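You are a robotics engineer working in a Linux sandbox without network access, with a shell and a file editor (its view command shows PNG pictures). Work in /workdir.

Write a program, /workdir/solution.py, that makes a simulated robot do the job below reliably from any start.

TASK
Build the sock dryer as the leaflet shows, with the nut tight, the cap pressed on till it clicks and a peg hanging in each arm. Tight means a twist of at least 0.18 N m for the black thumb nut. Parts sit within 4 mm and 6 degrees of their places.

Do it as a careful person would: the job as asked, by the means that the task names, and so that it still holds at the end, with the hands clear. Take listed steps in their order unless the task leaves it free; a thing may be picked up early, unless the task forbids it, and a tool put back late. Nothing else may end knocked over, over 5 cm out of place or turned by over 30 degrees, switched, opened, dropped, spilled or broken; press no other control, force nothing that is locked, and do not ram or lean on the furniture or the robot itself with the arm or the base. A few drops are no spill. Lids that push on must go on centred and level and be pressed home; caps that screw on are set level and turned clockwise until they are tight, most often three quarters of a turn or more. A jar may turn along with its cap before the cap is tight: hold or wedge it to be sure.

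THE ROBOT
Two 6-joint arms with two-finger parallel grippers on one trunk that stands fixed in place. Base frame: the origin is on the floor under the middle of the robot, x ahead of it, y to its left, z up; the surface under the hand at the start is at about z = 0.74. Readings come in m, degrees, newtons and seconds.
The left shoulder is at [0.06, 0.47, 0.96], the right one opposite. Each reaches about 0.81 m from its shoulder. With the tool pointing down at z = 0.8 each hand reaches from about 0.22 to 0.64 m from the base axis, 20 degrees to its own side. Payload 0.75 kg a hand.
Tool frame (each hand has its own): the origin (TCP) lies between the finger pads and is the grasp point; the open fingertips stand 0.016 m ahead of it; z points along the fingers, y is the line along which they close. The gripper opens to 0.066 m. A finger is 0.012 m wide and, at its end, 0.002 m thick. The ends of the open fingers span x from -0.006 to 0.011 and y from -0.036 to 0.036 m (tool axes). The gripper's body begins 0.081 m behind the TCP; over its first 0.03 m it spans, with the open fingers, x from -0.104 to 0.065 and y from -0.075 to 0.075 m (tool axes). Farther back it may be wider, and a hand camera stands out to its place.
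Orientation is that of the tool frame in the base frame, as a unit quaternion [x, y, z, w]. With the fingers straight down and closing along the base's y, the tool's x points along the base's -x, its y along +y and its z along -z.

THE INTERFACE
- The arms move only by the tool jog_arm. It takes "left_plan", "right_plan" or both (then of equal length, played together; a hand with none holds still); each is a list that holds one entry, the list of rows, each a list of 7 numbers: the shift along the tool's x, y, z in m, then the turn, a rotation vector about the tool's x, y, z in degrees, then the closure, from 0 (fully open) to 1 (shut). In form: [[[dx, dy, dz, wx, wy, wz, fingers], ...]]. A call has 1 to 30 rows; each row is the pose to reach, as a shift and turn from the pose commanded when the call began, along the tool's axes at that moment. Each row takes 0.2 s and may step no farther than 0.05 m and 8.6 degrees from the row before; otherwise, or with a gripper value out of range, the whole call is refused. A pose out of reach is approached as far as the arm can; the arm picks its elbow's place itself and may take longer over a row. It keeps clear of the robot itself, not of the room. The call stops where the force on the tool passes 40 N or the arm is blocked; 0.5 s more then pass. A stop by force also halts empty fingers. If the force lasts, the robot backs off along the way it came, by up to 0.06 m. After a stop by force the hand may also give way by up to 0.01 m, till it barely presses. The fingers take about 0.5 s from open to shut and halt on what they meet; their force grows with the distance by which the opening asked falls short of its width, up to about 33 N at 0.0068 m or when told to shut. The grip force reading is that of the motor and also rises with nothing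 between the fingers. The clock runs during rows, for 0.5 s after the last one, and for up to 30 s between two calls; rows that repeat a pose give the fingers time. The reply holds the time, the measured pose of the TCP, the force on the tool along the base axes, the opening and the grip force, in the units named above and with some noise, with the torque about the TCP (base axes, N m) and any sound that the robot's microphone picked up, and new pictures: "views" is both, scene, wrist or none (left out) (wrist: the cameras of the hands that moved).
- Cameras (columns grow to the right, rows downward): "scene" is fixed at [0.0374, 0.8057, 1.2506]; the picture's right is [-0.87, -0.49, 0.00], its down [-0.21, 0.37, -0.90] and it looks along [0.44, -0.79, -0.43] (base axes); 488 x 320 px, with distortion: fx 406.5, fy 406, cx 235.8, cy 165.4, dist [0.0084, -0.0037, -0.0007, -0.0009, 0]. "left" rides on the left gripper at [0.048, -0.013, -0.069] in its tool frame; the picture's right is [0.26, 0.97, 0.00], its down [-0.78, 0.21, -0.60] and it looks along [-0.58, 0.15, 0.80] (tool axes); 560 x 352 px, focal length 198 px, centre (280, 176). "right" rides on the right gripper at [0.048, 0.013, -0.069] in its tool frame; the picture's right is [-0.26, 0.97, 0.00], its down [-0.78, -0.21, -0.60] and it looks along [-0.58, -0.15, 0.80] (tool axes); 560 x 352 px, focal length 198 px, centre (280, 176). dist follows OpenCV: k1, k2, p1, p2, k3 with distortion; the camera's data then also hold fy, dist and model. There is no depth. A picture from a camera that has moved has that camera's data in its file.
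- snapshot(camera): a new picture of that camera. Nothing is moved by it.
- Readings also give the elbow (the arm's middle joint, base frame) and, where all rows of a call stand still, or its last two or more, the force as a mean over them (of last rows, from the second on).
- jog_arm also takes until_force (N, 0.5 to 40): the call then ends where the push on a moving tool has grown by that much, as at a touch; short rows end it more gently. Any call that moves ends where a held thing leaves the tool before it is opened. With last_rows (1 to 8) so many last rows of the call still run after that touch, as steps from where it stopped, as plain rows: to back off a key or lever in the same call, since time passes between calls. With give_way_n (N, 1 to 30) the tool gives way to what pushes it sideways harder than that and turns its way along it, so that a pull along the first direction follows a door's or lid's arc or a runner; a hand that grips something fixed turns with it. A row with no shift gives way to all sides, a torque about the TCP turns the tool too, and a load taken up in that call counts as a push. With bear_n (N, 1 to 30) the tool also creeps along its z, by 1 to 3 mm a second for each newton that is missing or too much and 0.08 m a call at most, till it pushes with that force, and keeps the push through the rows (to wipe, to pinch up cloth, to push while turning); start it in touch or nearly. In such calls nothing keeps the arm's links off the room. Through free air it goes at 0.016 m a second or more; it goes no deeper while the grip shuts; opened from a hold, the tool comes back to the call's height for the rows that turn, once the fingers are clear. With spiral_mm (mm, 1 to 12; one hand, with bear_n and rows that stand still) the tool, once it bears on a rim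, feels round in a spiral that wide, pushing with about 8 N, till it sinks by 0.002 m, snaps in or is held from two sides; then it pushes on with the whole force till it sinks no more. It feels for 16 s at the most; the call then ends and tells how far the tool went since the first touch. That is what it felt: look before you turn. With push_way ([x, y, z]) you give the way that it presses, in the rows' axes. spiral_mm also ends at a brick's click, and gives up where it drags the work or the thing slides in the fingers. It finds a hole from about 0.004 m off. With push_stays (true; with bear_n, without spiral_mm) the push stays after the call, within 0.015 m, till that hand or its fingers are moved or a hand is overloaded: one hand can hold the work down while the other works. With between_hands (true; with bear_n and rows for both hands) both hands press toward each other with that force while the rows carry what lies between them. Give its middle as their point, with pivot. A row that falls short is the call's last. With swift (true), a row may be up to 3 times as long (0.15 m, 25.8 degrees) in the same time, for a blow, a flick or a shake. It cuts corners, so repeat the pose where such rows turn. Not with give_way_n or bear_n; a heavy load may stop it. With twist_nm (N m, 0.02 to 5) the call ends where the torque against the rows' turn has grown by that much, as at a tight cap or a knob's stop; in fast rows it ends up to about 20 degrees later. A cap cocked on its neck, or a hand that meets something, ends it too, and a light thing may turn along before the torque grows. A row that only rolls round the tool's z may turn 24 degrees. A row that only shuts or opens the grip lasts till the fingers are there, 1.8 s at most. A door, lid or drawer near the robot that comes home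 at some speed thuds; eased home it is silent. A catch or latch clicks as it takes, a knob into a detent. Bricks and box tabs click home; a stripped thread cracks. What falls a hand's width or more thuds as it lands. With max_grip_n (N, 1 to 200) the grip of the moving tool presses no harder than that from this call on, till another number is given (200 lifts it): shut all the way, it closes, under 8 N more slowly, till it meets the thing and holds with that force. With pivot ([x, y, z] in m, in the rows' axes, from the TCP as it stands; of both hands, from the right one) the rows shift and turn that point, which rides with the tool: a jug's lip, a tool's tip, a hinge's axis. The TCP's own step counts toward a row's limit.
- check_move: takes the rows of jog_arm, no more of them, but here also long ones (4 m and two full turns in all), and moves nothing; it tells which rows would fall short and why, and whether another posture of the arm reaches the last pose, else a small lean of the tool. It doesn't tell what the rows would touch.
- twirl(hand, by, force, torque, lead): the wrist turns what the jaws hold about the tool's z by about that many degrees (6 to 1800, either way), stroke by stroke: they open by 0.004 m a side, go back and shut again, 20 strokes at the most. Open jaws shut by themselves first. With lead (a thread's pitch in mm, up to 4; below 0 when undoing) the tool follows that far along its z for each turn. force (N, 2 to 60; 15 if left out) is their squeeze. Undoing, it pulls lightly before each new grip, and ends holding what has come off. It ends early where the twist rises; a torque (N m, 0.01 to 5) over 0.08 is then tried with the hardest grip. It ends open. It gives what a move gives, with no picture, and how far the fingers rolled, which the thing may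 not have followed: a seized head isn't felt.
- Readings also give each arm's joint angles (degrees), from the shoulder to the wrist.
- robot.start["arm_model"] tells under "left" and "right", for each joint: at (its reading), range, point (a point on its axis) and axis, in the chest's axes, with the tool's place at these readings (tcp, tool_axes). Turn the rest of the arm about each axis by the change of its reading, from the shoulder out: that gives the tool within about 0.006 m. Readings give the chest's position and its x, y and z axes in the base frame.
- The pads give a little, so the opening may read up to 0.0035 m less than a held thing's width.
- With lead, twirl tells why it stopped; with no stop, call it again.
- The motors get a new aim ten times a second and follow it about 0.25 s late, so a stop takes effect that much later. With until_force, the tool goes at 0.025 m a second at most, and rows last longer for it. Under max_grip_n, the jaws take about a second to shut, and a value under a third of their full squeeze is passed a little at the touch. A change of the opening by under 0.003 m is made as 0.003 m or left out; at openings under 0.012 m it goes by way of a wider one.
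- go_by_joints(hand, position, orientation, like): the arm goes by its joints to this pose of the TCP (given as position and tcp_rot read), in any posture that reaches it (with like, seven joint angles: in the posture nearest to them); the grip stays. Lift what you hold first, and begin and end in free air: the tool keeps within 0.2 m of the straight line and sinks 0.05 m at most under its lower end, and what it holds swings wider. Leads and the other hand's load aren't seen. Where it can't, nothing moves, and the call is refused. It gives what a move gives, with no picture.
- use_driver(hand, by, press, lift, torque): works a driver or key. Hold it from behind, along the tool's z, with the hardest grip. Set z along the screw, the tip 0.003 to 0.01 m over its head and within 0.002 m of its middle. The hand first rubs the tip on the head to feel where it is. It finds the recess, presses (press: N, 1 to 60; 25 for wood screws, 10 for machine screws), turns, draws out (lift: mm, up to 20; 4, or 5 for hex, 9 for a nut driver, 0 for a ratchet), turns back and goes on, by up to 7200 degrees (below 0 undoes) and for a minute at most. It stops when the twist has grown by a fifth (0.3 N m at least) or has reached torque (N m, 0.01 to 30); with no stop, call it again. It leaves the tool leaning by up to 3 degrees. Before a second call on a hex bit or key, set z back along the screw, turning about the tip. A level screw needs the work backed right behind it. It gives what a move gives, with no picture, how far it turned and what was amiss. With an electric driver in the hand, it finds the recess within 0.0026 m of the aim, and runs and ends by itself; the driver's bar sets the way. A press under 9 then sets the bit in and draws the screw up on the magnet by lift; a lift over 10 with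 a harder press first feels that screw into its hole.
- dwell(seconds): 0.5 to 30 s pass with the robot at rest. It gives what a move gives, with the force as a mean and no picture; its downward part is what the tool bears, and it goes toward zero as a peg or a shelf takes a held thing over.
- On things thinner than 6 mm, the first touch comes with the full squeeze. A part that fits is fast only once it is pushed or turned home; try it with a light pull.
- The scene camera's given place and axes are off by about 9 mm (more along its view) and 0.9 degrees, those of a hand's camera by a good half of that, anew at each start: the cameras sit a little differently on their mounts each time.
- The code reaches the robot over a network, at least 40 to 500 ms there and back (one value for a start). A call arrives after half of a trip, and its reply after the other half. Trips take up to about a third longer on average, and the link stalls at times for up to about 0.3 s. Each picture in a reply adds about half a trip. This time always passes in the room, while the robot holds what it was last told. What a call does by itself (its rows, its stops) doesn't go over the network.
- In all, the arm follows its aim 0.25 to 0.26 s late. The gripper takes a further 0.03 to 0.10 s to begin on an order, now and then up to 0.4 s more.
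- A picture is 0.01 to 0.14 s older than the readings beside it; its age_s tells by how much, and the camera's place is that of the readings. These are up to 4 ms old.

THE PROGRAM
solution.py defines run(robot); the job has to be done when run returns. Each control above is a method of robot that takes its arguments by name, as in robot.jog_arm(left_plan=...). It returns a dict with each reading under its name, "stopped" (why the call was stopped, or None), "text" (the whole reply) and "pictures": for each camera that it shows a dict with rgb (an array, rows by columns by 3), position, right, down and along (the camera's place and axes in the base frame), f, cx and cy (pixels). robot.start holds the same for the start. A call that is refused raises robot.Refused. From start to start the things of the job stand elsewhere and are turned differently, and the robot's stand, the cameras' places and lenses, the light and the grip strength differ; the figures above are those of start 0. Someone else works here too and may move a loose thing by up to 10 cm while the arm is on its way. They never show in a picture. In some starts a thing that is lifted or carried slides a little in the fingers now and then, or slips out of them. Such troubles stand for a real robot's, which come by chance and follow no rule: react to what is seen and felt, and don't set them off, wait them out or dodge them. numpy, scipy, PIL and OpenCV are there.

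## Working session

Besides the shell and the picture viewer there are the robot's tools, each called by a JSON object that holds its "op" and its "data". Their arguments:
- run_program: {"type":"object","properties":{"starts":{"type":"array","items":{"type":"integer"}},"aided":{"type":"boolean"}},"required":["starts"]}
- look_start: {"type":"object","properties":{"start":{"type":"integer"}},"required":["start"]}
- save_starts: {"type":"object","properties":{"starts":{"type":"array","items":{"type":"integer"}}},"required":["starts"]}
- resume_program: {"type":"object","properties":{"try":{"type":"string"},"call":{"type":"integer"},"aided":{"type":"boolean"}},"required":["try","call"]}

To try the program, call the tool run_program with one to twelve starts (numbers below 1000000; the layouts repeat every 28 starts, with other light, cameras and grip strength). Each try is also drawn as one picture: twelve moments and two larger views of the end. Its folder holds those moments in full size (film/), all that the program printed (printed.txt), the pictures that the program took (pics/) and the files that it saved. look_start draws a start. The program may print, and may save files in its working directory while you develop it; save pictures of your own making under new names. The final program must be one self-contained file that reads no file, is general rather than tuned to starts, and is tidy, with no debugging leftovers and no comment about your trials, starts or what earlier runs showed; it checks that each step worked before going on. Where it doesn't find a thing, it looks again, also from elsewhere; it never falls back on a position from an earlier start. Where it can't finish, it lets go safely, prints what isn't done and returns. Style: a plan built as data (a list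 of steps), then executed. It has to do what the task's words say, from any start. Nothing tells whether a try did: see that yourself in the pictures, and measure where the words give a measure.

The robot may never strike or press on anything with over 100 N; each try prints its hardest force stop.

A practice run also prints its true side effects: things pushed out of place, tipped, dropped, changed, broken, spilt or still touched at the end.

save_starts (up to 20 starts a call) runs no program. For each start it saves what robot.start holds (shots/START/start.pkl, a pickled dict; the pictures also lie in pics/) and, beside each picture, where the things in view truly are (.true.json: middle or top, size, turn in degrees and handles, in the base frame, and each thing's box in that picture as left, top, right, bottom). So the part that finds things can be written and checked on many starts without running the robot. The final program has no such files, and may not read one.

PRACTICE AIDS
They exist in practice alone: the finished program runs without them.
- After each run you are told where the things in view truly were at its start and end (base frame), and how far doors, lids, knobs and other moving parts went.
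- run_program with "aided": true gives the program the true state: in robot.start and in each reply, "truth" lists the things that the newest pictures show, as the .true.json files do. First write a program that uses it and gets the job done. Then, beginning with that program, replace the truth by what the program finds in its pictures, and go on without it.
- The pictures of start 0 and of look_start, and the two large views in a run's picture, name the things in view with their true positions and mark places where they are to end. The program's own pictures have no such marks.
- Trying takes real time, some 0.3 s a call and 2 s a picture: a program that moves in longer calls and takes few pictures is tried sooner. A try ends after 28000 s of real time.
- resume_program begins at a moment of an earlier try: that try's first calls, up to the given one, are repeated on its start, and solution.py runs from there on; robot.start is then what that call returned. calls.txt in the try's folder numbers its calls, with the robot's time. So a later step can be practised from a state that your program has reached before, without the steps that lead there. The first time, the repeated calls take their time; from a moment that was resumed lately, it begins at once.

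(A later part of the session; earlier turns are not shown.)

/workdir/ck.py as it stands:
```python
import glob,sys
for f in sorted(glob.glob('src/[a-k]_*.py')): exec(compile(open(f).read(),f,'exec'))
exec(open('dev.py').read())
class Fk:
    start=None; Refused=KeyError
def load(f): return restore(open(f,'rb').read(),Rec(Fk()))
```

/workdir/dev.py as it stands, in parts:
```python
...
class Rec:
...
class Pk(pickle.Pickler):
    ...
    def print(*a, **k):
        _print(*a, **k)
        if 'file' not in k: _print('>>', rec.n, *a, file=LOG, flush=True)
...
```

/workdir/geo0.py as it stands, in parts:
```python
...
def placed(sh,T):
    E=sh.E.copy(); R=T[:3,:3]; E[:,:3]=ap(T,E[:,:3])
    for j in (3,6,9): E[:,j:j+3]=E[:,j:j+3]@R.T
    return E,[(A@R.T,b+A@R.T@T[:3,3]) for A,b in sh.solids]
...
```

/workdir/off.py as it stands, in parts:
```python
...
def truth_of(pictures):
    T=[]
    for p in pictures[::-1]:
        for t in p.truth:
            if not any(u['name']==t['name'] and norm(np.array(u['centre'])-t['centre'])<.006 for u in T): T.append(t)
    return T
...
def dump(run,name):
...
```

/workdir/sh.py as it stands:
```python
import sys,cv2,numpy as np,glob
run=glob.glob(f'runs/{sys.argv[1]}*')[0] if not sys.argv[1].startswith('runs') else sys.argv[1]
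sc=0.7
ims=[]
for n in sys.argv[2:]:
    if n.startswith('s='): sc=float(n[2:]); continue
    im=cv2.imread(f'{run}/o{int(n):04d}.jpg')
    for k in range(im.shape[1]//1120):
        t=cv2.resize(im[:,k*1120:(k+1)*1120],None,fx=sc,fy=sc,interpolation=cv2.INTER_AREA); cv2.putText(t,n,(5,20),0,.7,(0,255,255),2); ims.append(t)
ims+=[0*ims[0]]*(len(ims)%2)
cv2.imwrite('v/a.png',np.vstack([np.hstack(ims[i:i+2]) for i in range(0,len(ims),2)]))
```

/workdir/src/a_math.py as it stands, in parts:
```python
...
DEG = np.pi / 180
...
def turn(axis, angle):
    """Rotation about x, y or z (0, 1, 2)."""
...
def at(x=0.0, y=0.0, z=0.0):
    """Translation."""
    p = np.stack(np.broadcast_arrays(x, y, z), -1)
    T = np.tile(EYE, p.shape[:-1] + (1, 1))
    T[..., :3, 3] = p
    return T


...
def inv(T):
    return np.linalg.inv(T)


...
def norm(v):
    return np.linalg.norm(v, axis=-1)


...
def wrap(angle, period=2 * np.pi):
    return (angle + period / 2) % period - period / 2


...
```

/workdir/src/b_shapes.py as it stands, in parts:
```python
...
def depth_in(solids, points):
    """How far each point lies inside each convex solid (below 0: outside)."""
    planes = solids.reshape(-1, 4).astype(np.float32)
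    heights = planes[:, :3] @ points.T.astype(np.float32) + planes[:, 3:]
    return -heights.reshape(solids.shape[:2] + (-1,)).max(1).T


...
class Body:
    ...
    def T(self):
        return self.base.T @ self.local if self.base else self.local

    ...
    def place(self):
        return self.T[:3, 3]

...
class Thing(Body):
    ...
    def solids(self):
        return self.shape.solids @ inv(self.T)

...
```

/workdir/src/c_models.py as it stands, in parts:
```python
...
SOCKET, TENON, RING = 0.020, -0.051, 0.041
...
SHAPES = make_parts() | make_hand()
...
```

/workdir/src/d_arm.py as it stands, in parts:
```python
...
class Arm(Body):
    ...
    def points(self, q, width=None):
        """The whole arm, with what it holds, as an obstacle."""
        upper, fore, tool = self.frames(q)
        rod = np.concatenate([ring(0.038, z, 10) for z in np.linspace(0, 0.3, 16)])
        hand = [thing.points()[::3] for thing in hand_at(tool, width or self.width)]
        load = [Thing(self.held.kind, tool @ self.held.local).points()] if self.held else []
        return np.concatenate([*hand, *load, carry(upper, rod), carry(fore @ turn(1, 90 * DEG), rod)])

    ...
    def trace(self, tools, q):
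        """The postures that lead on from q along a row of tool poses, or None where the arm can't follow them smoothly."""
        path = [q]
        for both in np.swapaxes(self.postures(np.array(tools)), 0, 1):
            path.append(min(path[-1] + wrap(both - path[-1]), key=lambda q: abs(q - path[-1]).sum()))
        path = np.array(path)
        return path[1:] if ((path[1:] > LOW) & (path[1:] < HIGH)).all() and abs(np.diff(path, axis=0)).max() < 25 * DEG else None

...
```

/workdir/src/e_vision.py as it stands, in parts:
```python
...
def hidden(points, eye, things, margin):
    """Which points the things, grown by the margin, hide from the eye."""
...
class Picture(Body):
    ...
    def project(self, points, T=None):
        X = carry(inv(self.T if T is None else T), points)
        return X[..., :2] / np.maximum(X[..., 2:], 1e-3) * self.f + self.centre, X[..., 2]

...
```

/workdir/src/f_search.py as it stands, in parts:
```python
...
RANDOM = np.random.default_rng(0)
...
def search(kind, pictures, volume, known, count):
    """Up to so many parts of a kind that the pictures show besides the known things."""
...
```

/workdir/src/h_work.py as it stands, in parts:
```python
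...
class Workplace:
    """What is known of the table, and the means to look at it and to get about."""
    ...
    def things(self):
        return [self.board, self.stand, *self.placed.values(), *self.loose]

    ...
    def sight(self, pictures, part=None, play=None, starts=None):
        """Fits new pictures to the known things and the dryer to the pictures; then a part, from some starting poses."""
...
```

View /workdir/v/a.png

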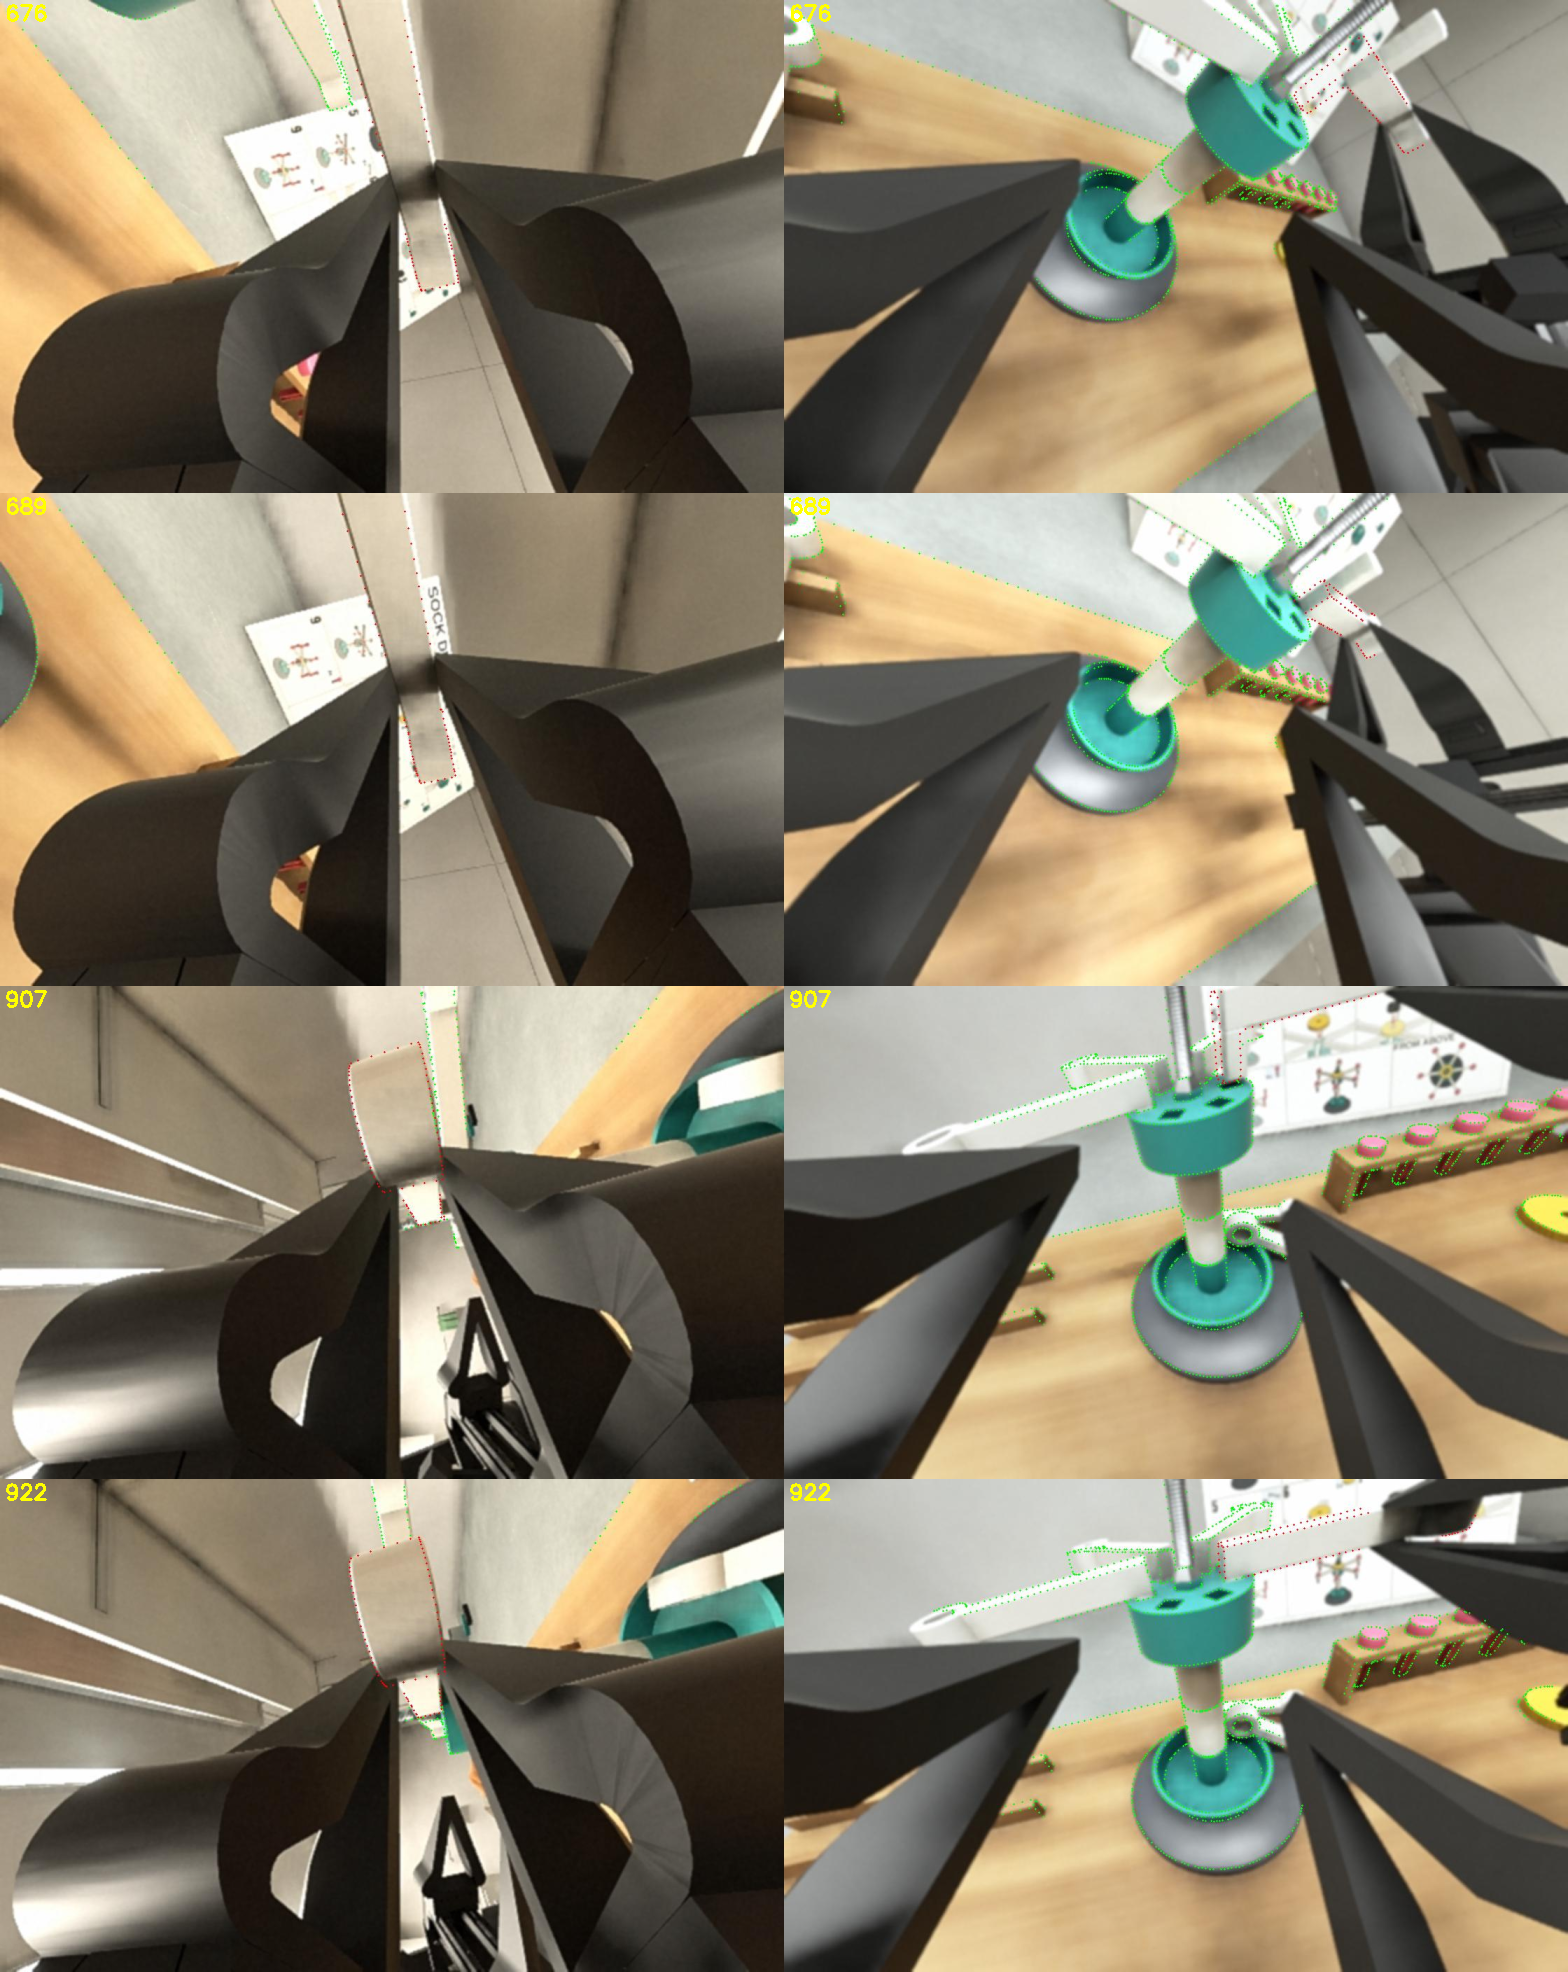

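```bash
cd /workdir; cat > st.py <<'E'
import re,glob,sys
want=eval(sys.argv[1])
for f in sorted(sum([glob.glob(f'runs/{b}_*/trace.txt') for b in sys.argv[2:]],[])):
    seg=[];n0=0
    for l in open(f):
        if l.startswith('CK'):
            k=int(l.split()[1]); n=int(l.split()[3])
            if k in want and n>n0:
                out=[]
                for x in seg:
                    if '   pick' in x: m=re.search(r'(left|right).* w (\S+) .*pad \[(.*?)\] z \[(.*?)\]',x); p=[float(v) for v in m[3].split()]; out.append(f"P{m[1][0]}{float(m[2])*1000:.0f}@{p[0]*1000:.0f},{p[2]*1000:.0f}")
                    elif 'from_hand' in x and 'int64' in x: m=re.search(r'array\(\[(.*?)\]\), np.float64\((.*?)\)',x); p=[float(v) for v in m[1].split(',')]; out.append(f"H{float(m[2])*1000:.0f}@{p[0]*1000:.0f},{p[2]*1000:.0f}")
                    elif '   lower' in x: out.append('v' if 'True' in x else 'X')
                    elif '   rub' in x: out.append('r')
                    elif 'accept' in x: out.append(('ok' if 'True' in x else 'NO')+x.split()[-1][1:])
                    elif x.startswith('>>'): out.append('!'+''.join(x.split(': ')[-1].split()[2:5])[:12])
                s=' '.join(out).replace('r r','rr').replace('r r','rr')
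                print(f[5:8],f.split('start')[1].split('/')[0].rjust(2),k,str(n-n0).rjust(4),s[:150])
            seg=[];n0=n
        else: seg.append(l)
E
python3 st.py "range(5,11)" 028 030 | sort -k3,3n -s
```

```text
028  0 5  112 Pl9@-40,10 !isnotwhere Pl9@-40,10 !isnotbetween Pl9@-40,10 !isnotwhere Pl9@-40,10 H13@15,10 v ok.82
028 11 5  111 Pr9@-40,10 !hasshiftedin H13@15,10 H9@-40,10 H13@15,10 r v ok.84
028 13 5   71 Pl26@41,12 !isnotwhere Pl26@41,12 H9@-20,10 v ok.91
028 19 5 1005 Pl13@-5,10 rrr X rrr X rrr X rrr X !doesnotgo rrr X rrr X rrr X rrr X !doesnotgo rrr X rrr X rrr X rrr X !doesnotgo rrr X rrr X rrr X rrr X !doesnotgo
028 20 5   43 Pr9@-20,10 v ok.85
028 27 5   62 Pl26@41,12 H13@-5,10 v ok.84
028  7 5   48 Pl9@-20,10 rr v ok.89
030  1 5   59 Pl26@41,12 H13@-5,10 v ok.89
030 10 5   42 Pl13@15,10 v ok.8
030 12 5   58 Pl26@41,12 H9@-20,10 v ok.8
030 17 5   64 Pl26@41,12 H9@-20,10 v ok.86
030 22 5   60 Pl9@0,10 H9@-40,10 v ok.82
030 23 5   41 Pr9@-20,10 v ok.87
030  3 5   58 Pl26@41,12 H9@-20,10 v ok.85
030  5 5   63 Pl26@41,12 H13@-5,10 v ok.72
030  6 5   84 Pl9@-40,10 H13@15,10 v ok.86
030  9 5  117 Pl9@-40,10 Pl9@-40,10 !slippedoutof Pl9@-40,10 H13@15,10 rrr X rr v ok.74
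028  0 6   63 Pl9@-40,10 H13@15,10 v ok.9
028 11 6   56 Pl9@-40,10 H13@15,10 v ok.86
028 13 6   94 Pl9@-20,10 !hasshiftedin H13@41,10 H9@-20,10 v ok.9
028 20 6   41 Pr9@-20,10 v ok.78
028 27 6   41 Pl9@-20,10 v ok.82
028  7 6   46 Pl9@-20,10 r v ok.88
030  1 6   57 Pl9@-40,10 H13@15,10 v ok.84
030 10 6   47 Pl9@-20,10 r v ok.82
030 12 6   41 Pl9@-20,10 v ok.79
030 17 6   64 Pl9@-40,10 H13@15,10 r v ok.76
030 22 6   44 Pl9@-20,10 v ok.87
030 23 6   58 Pl9@-40,10 H13@15,10 v ok.85
030  3 6   63 Pl9@-40,10 H13@15,10 v ok.82
030  5 6  490 Pl9@-20,10 r v rrr v !needsanew Pl9@-20,10 v rrr X rrrrr X rrr X !doesnotgo rrr X rrr X rrr X rrrrrrrrr X !doesnotgo H13@15,10 v ok.74
030  6 6   60 Pl9@-40,10 H13@15,10 v ok.74
030  9 6   99 Pl9@-40,10 H13@15,10 H9@-40,10 H13@15,10 v ok.84
028  0 7   61 Pl9@-40,10 H13@15,10 v ok.9
028 11 7   64 Pl9@-40,10 H13@15,10 v ok.77
028 13 7   50 Pl13@41,10 !hasshiftedin v ok.92
028 20 7   62 Pl9@-40,10 H13@15,10 v ok.82
028 27 7   40 Pl9@-20,10 v ok.76
028  7 7   42 Pl9@-20,10 v ok.82
030  1 7   62 Pl9@-40,10 H13@15,10 v ok.91
030 10 7   60 Pl9@-40,10 H13@15,10 v ok.87
030 12 7   39 Pl9@-0,10 v ok.83
030 17 7   63 Pl9@-40,10 H13@15,10 v ok.92
030 22 7   41 Pl9@-20,10 v ok.9
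030 23 7   61 Pl9@-40,10 H13@15,10 v ok.71
030  3 7   63 Pl9@-40,10 H13@15,10 v ok.9
030  5 7  188 Pl9@-0,10 rrrr X !hasshiftedin !needsanew Pl9@-20,10 rr v !armcannotrea H13@41,10 !needsanew Pl13@-5,10 !hasshiftedin !hasshiftedin !hasshiftedin
030  6 7   50 Pl9@-0,10 !hasshiftedin v ok.72
030  9 7   43 Pl9@-20,10 v ok.92
028  0 8   42 Pl13@-25,10 v ok.83
028 11 8   59 Pl9@-40,10 H13@15,10 v ok.92
028 13 8   57 Pl9@-40,10 H13@15,10 v ok.89
028 20 8   74 Pl9@-40,10 H13@15,10 !needsanew Pr9@-20,10 v ok.76
028 27 8   58 Pl13@-5,10 !hasshiftedin v ok.88
028  7 8   41 Pl13@15,10 !armwasstoppe v ok.89
030  1 8  113 Pl9@-40,10 H13@15,10 !hasshiftedin !hasshiftedin !hasshiftedin v ok.79
030 10 8   60 Pl9@-40,10 H13@15,10 v ok.85
030 12 8   67 Pl9@-40,10 H13@15,10 rr v ok.92
030 17 8   57 Pl9@-40,10 H13@15,10 v ok.86
030 22 8   60 Pl9@-40,10 H13@15,10 v ok.88
030 23 8   59 Pl9@-40,10 H13@15,10 v ok.79
030  3 8   99 Pl9@-40,10 H13@15,10 !hasshiftedin !hasshiftedin rrr X v ok.84
030  6 8  409 Pl9@-40,10 H13@15,10 H13@15,10 H13@15,10 !hasshiftedin !hasshiftedin !hasshiftedin v NO.2 !isnotseen NO.22 Pl9@-20,10 H26@41,12 !needsanew Pl9@-40,10 
030  9 8  161 Pl9@-40,10 H13@15,10 H13@15,10 H13@15,10 v NO.33 !isnotseen NO.3 Pl9@-40,10 H13@15,10 v ok.92
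028  0 9  137 Pl9@-40,10 !isnotwhere Pl9@-40,10 H13@15,10 !needsanew Pl9@-20,10 v ok.87
028 11 9   58 Pl9@-40,10 H13@15,10 v ok.81
028 13 9   77 Pl9@-20,10 !armcannotrea H13@41,10 v ok.89
028 20 9   90 Pl9@-40,10 !slippedoutof Pl9@-40,10 H13@15,10 v ok.86
028 27 9   91 Pl9@-20,10 !hasshiftedin H13@41,10 !hasshiftedin !hasshiftedin v ok.83
028  7 9   43 Pl9@-20,10 v ok.78
030  1 9   62 Pl9@-40,10 H13@15,10 v ok.79
030 10 9   41 Pl9@-20,10 v ok.85
030 12 9   42 Pl9@-20,10 v ok.87
030 17 9   70 Pl9@-40,10 H13@15,10 v ok.86
030 22 9   72 Pl9@-40,10 H13@15,10 v ok.85
030 23 9   69 Pl9@-40,10 H13@15,10 v ok.87
030  3 9   60 Pl9@-40,10 H13@15,10 v ok.88
030  9 9   95 Pl9@-40,10 !isnotwhere Pr13@41,10 H13@-25,10 H13@-25,10 v ok.67
028  0 10   87 Pl9@-40,10 H9@15,10 !slippedoutof Pl9@-40,10 H9@15,10 !wayforthe H9@15,10 v ok.8
028 11 10   58 Pl9@-40,10 H9@0,10 v ok.74
028 13 10   62 Pl9@-20,7 H26@41,12 v ok.88
028 20 10   79 Pl9@-40,10 H13@15,10 !needsanew Pr9@-20,10 !wayforthe v ok.89
028 27 10   62 Pl9@-40,10 H13@15,10 v ok.85
028  7 10   86 Pl13@15,10 !hasshiftedin H9@-40,10 H26@41,12 v ok.92
030  1 10   63 Pl9@-40,10 H9@0,10 v ok.76
030 10 10   64 Pl9@-40,10 H13@15,10 v ok.85
030 12 10   60 Pl9@-40,10 H13@15,10 v ok.88
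030 17 10   84 Pl26@40,14 H13@-25,10 H13@15,10 v ok.89
030 22 10  335 Pl13@40,10 !isnotbetween Pl13@45,10 !isnotbetween Pl13@40,10 Pl13@41,10 !isnotbetween !canbetaken !canbetaken Pl13@43,10 v ok.91
030 23 10   62 Pl9@-40,10 H13@15,10 v ok.88
030  3 10   61 Pl9@-40,10 H13@15,10 v ok.56
030  9 10  134 Pl9@-36,12 !isnotbetween Pl9@-20,10 !isnotbetween Pl9@-20,10 !isnotbetween Pl9@-20,10 H13@41,10 v ok.82
```

```bash
cd /workdir; export OMP_NUM_THREADS=1 OPENBLAS_NUM_THREADS=1; cat > ev.py <<'E'
from off import *
import off
G=sys.modules['ck'].__dict__
raw=[c.cell_contents for c in Workplace.sight.__closure__ if getattr(c.cell_contents,'__name__','')=='sight'][0]
def light(run,name):
    u=pickle.Unpickler(open(f'runs/{run}/{name}.pkl','rb')); rec=Rec(Fk())
    u.persistent_load=lambda i: rec if i[0]=='robot' else SHAPES[i[1]] if i[0]=='shape' else globals()[i[1]]
    return u.load()[0]
def cases(run,kind):
    for f in sorted(glob.glob(f'runs/{run}/s[0-9]*.pkl')):
        name=f[-9:-4]; b,part,a,ns=light(run,name)
        if part is not None and part.kind==kind and any(x.held is part for x in b.arms): yield name,b,part
def nose_error(b,part,T):
    hub=[t for t in T if t['name']=='dryer hub']; H=b.placed['hub']
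    if not hub: return
    Ht=at(*hub[0]['centre'])@turn(2,np.arctan2(H.T[1,0],H.T[0,0])+wrap(hub[0]['yaw']*DEG-np.arctan2(H.T[1,0],H.T[0,0]),60*DEG))
    est=inv(H.T)@part.T
    c=[inv(Ht)@at(*t['centre'])@turn(2,t['yaw']*DEG) for t in T if t['name']=='dryer arm']
    c=[x for x in c if norm(x[:3,3]-est[:3,3])<.02]
    if not c: return
    n=[TENON,0,0,1]; e=(est@n-c[0]@n)[:3]; e[2]=est[2,3]-c[0][2,3]
    return est[:3,:3].T@e*1000
if __name__=='__main__':
  for run in sys.argv[1:]:
    for name,b,part in cases(run,'arm'):
        if 'hub' not in b.placed or not 0.012<(part.place-b.placed['hub'].place)[2]<.06 or norm((part.place-b.placed['hub'].place)[:2])>.085: continue
        b,P,part,a=dump(run,name); T=truth_of(P); t=time.time(); RANDOM.bit_generator.state=np.random.default_rng(0).bit_generator.state
        e0=nose_error(b,part,T)
        raw(b,P,part,*a); e=nose_error(b,part,T)
        if e is not None: print(run[:3],run[9:],name,len(b.placed)-3,P[0].arm.side[0],f'{P[0].arm.grip*1000:.0f} {part.rating:.2f} before {norm(e0[:2]):.1f} after {norm(e[:2]):.1f}',np.round(e,1),f'{time.time()-t:.1f}s',flush=True)
E
python3 ev.py 030_start{1,3,5,6,9} > ev0a.txt 2>&1 & python3 ev.py 030_start{10,12,17,22,23} > ev0b.txt 2>&1; wait
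cat > evs.py <<'E'
import sys,numpy as np
R=[l.split() for f in sys.argv[1:] for l in open(f) if 'after' in l]
for w in ('9','13','26'):
    e=np.array([float(r[10]) for r in R if r[5]==w])
    if len(e): print(w,len(e),'median %.1f  75%% %.1f  90%% %.1f  max %.1f'%tuple(np.percentile(e,[50,75,90,100])),'over 2.5:',(e>2.5).sum())
print('time',np.mean([float(r[-1][:-1]) for r in R]))
E
python3 evs.py ev0a.txt ev0b.txt; awk '$11>2.2' ev0a.txt ev0b.txt
```

```text
9 71 median 2.3  75% 5.5  90% 7.1  max 11.5 over 2.5: 33
13 90 median 1.5  75% 2.3  90% 3.9  max 16.0 over 2.5: 19
030 1 s0525 4 r 13 0.87 before 2.4 after 3.3 [-1.5 -3.  -2.1] 0.3s
030 1 s0533 4 r 13 0.71 before 10.8 after 14.6 [-14.5  -1.3  -0.9] 0.6s
030 1 s0540 4 r 13 0.69 before 13.6 after 16.0 [-16.   -0.1  -1. ] 0.6s
030 1 s0549 4 r 13 0.66 before 16.1 after 13.6 [-13.3  -2.9  -2.9] 0.6s
030 1 s0554 4 r 13 0.81 before 16.5 after 4.1 [-1.4 -3.8 -0.5] 0.5s
030 1 s0559 4 r 13 0.69 before 9.5 after 9.0 [-9.  -0.7 -1.3] 0.5s
030 3 s0532 4 r 13 0.81 before 6.6 after 4.6 [-0.9 -4.5 -1.1] 0.2s
030 3 s0539 4 r 13 0.80 before 3.8 after 3.6 [-3.6  0.2 -2.3] 0.4s
030 3 s0546 4 r 13 0.78 before 6.5 after 3.4 [-1.6 -3.  -0.7] 0.6s
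030 3 s0553 4 r 13 0.80 before 2.4 after 3.1 [ 2.9  1.1 -2.3] 0.2s
030 3 s0557 4 r 13 0.82 before 2.7 after 2.8 [ 2.6  1.2 -2.6] 0.2s
030 3 s0573 4 r 13 0.84 before 2.8 after 2.3 [ 0.7 -2.2 -1.9] 0.2s
030 5 s0425 2 l 9 0.77 before 1.3 after 4.0 [ 0.3 -4.  -0.4] 0.4s
030 5 s0429 2 l 9 0.76 before 3.3 after 3.0 [ 0.5 -3.   0.5] 0.4s
030 5 s0475 2 l 9 0.67 before 1.4 after 8.0 [ 6.   5.4 -0.8] 0.4s
030 5 s0480 2 l 9 0.43 before 7.9 after 7.7 [ 0.2 -7.7 11.5] 0.4s
030 5 s0484 2 l 9 0.37 before 9.2 after 5.9 [-0.7 -5.8 10.6] 0.4s
030 5 s0488 2 l 9 0.25 before 10.5 after 9.4 [-6.1 -7.1 12.5] 0.4s
030 5 s0556 2 l 9 0.84 before 2.0 after 2.4 [ 0.5 -2.3  0.9] 0.2s
030 5 s0582 2 l 9 0.80 before 1.7 after 2.3 [ 0.  -2.3  1.4] 0.4s
030 5 s0589 2 l 9 0.80 before 2.7 after 2.8 [ 0.6 -2.8  1. ] 0.4s
030 5 s0596 2 l 9 0.83 before 3.3 after 4.5 [ 1.4 -4.2  1.5] 0.2s
030 5 s0622 2 l 9 0.87 before 2.7 after 2.5 [ 0.1 -2.5  1.3] 0.2s
030 5 s0656 2 l 9 0.77 before 3.0 after 6.8 [ 2.1 -6.4  0.2] 0.5s
030 5 s0663 2 l 9 0.76 before 5.0 after 7.1 [ 1.3 -7.   1.2] 0.5s
030 5 s0670 2 l 9 0.79 before 7.7 after 8.5 [ 1.9 -8.3  1.2] 0.5s
030 5 s0677 2 l 9 0.81 before 8.0 after 7.3 [ 1.8 -7.1  0.7] 0.2s
030 5 s0684 2 l 9 0.79 before 7.2 after 5.9 [ 1.  -5.8  1.6] 0.4s
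030 5 s0701 2 l 9 0.78 before 3.6 after 5.5 [ 2.4 -4.9 -0.4] 0.5s
030 5 s0708 2 l 9 0.73 before 8.8 after 7.3 [ 1.6 -7.2  1.1] 0.5s
030 5 s0715 2 l 9 0.80 before 7.4 after 5.8 [ 1.1 -5.7  1.7] 0.5s
030 5 s0722 2 l 9 0.79 before 6.1 after 6.8 [ 1.3 -6.6  1.5] 0.5s
030 5 s0729 2 l 9 0.78 before 5.4 after 6.4 [ 0.3 -6.4  1. ] 0.5s
030 5 s0736 2 l 9 0.82 before 6.7 after 6.3 [ 1.  -6.3  0.9] 0.5s
030 5 s0754 2 l 9 0.75 before 3.8 after 4.0 [-1.2 -3.8  0.2] 4.0s
030 5 s0768 2 l 9 0.71 before 2.9 after 5.5 [ 0.3 -5.5 -0.5] 0.4s
030 5 s0775 2 l 9 0.80 before 5.3 after 3.4 [-0.1 -3.4 -0.3] 0.4s
030 5 s0782 2 l 9 0.77 before 3.4 after 4.6 [ 0.5 -4.5  0.2] 0.4s
030 5 s0801 2 l 9 0.77 before 4.3 after 4.4 [ 0.6 -4.4 -0.6] 0.4s
030 5 s0909 3 l 9 0.58 before 2.4 after 3.0 [ 1.1  2.8 -0.9] 0.4s
030 5 s0914 3 l 9 0.73 before 2.8 after 6.2 [ 1.1  6.1 -0.3] 0.4s
030 5 s0921 3 l 9 0.68 before 6.2 after 6.7 [ 1.1  6.6 -0. ] 0.4s
030 5 s0945 3 l 9 0.49 before 6.3 after 11.5 [ 2.4 11.2 -1.1] 0.4s
030 5 s0981 3 l 9 0.57 before 8.8 after 2.3 [ 1.1  2.1 -0.4] 0.5s
030 5 s0988 3 l 9 0.61 before 3.4 after 4.2 [-0.7  4.1 -0.2] 0.5s
030 5 s1012 3 l 9 0.59 before 1.5 after 3.7 [-0.5  3.7  5.9] 0.5s
030 5 s1016 3 l 9 0.68 before 3.3 after 4.0 [-0.5  4.  10.4] 0.4s
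030 5 s1062 3 l 13 0.68 before 5.1 after 3.5 [-1.7  3.1 -0.5] 0.4s
030 5 s1078 3 l 13 0.78 before 3.7 after 8.8 [-7.5  4.5 -0.9] 0.4s
030 6 s0366 1 r 13 0.57 before 9.8 after 9.8 [-0.3 -9.8 -0.4] 0.6s
030 6 s0487 3 l 9 0.59 before 2.5 after 4.9 [-0.3 -4.9 -2.1] 0.6s
    if e is not None: print(run[:3],run[9:],name,len(b.placed)-3,P[0].arm.side[0],f'{P[0].arm.grip*1000:.0f} {part.rating:.2f} before {norm(e0[:2]):.1f} after {norm(e[:2]):.1f}',np.round(e,1),f'{time.time()-t:.1f}s',flush=True)
030 10 s0501 4 r 13 0.80 before 4.2 after 2.5 [ 0.5 -2.5 -1.1] 0.3s
030 12 s0485 4 r 13 0.89 before 1.5 after 3.9 [ 3.2  2.3 -2.1] 0.2s
030 12 s0491 4 r 13 0.89 before 3.2 after 3.2 [ 3.1  0.6 -2.7] 0.2s
030 17 s0448 2 r 13 0.85 before 1.9 after 2.4 [-1.2 -2.  -0.2] 0.2s
030 17 s0455 2 r 13 0.77 before 2.7 after 3.5 [-1.4 -3.2  0.2] 0.6s
030 17 s0515 3 r 13 0.75 before 1.9 after 2.4 [2.  1.4 0.3] 0.8s
030 17 s0642 5 r 13 0.84 before 1.7 after 4.4 [ 4.2 -1.4 -0.4] 0.2s
030 17 s0649 5 r 13 0.84 before 4.0 after 3.8 [ 3.6 -1.1 -0.4] 0.2s
030 22 s0437 3 l 9 0.83 before 1.2 after 3.2 [ 0.5  3.1 -1. ] 0.3sTraceback (most recent call last):
  File "/workdir/evs.py", line 6, in <module>
    print('time',np.mean([float(r[-1][:-1]) for r in R]))
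                          ~~~~~^^^^^^^^^^^^
ValueError: could not convert string to float: "{norm(e[:2]):.1f}',np.round(e,1),f'{time.time()-t:.1f}s',flush=True"
```

```bash
cd /workdir; tail -3 ev0a.txt | cut -c1-200; python3 sh.py 030_start5 670 425 914 s=0.75; cp v/a.png v/b.png;  python3 sh.py 030_start1 540 554 s=0.75
```

```text
    if e is not None: print(run[:3],run[9:],name,len(b.placed)-3,P[0].arm.side[0],f'{P[0].arm.grip*1000:.0f} {part.rating:.2f} before {norm(e0[:2]):.1f} after {norm(e[:2]):.1f}',np.round(e,1),f'{time.
                                                                                                                                            ~~^^^^
TypeError: 'NoneType' object is not subscriptable[ WARN:0@0.020] global loadsave.cpp:275 findDecoder imread_('runs/030_start17/o0554.jpg'): can't open/read file: check file path/integrity
Traceback (most recent call last):
  File "/workdir/sh.py", line 8, in <module>
    for k in range(im.shape[1]//1120):
                   ^^^^^^^^
AttributeError: 'NoneType' object has no attribute 'shape'
```

View /workdir/v/b.png

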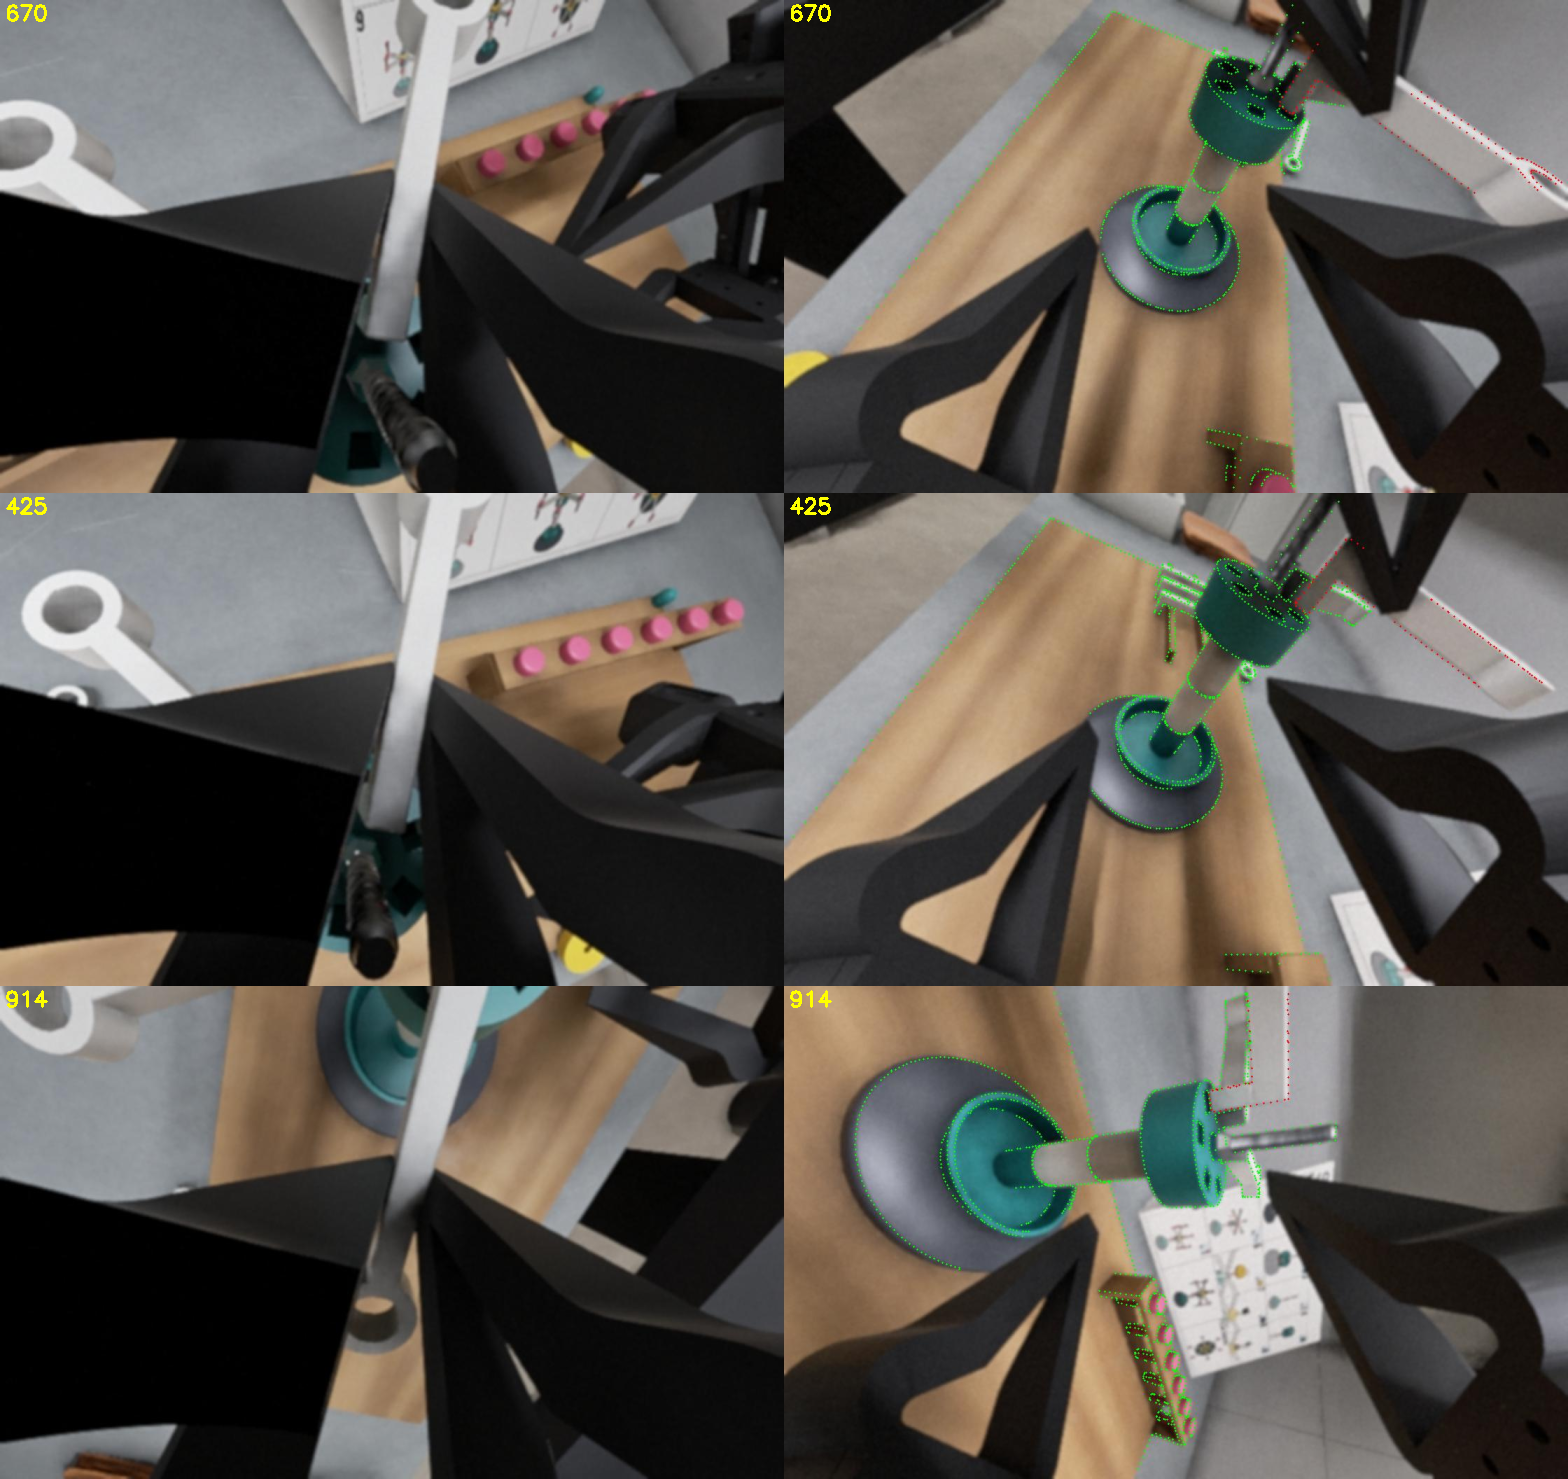

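View /workdir/v/a.png

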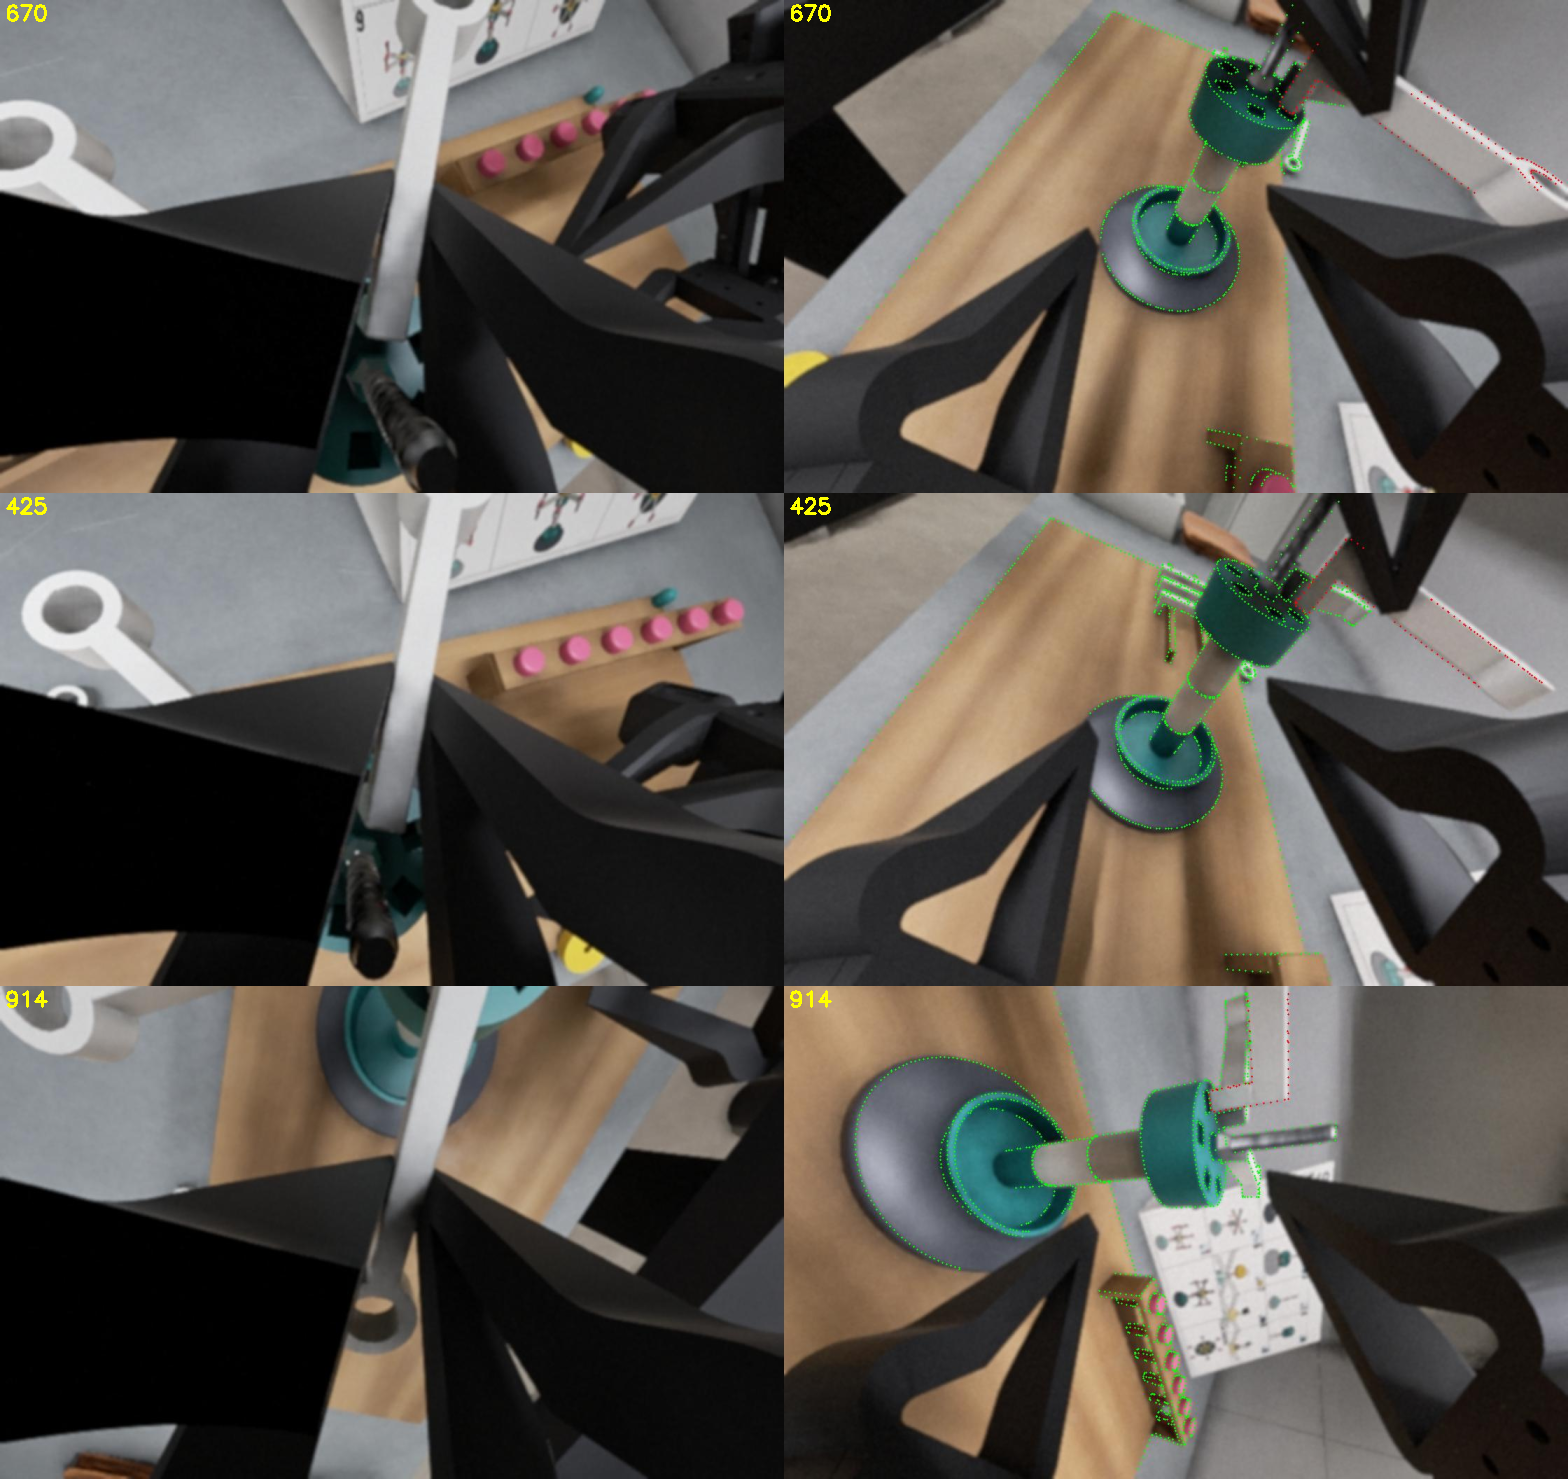

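```bash
cd /workdir; export OMP_NUM_THREADS=1 OPENBLAS_NUM_THREADS=1; sed -i 's|run=glob.glob(f.runs/{sys.argv\[1\]}\*.)\[0\] if not sys.argv\[1\].startswith(.runs.) else sys.argv\[1\]|run="runs/"+sys.argv[1]|' sh.py; cat > t51.py <<'E'
from off import *
b,P,part,a=dump('030_start5','s0670')
p=P[0]; print(p.arm.side, np.round(p.arm.errors[18:]/[.001,.001,.001,DEG,DEG,DEG],1), p.width, p.other_width)
pts=part.points(); uv,d=p.project(pts); print(((d>.02)&(uv>3).all(1)&(uv<p.size-4).all(1)).sum(),len(pts))
for n,bl,m in (('fingers',p.fingers,.0012),('other',p.other_hand,.002),*[(t.kind,[t],-4e-4) for t in b.things()]):
    print(n,hidden(pts,p.place,bl,m).mean(), depth_in(np.concatenate([t.solids() for t in bl]),p.place[None]).max())
print(inv(p.arm.T)@p.T)
E
python3 t51.py
```

```text
left [-2.2  2.2 19.6  0.3 -0.3 -0.2] 0.0079 0.066
335 393
fingers 1.0 -9.6678734e-05
other 0.0 -0.08845574
board 0.0 -0.20448929
mast 0.0 -0.04011637
dish 0.0 -0.19998801
sleeve 0.0 -0.15920794
sleeve 0.0 -0.11529642
hub 0.0 -0.092399836
arm 0.0 -0.07865971
peg 0.0 -0.18869513
peg 0.0 -0.21056661
peg 0.0 -0.24073356
peg 0.0 -0.2700377
peg 0.0 -0.32753247
peg 0.0 -0.37274233
disc 0.0 -0.3077547
arm 0.0 -0.2530467
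arm 0.0 -0.33615822
arm 0.0 -0.29507193
arm 0.0 -0.29215735
nut 0.0 -0.30147573
cap 0.0 -0.4141894
[[ 0.256 -0.778 -0.573  0.034]
 [ 0.967  0.21   0.147 -0.011]
 [ 0.006 -0.592  0.806 -0.054]
 [ 0.     0.     0.     1.   ]]
```

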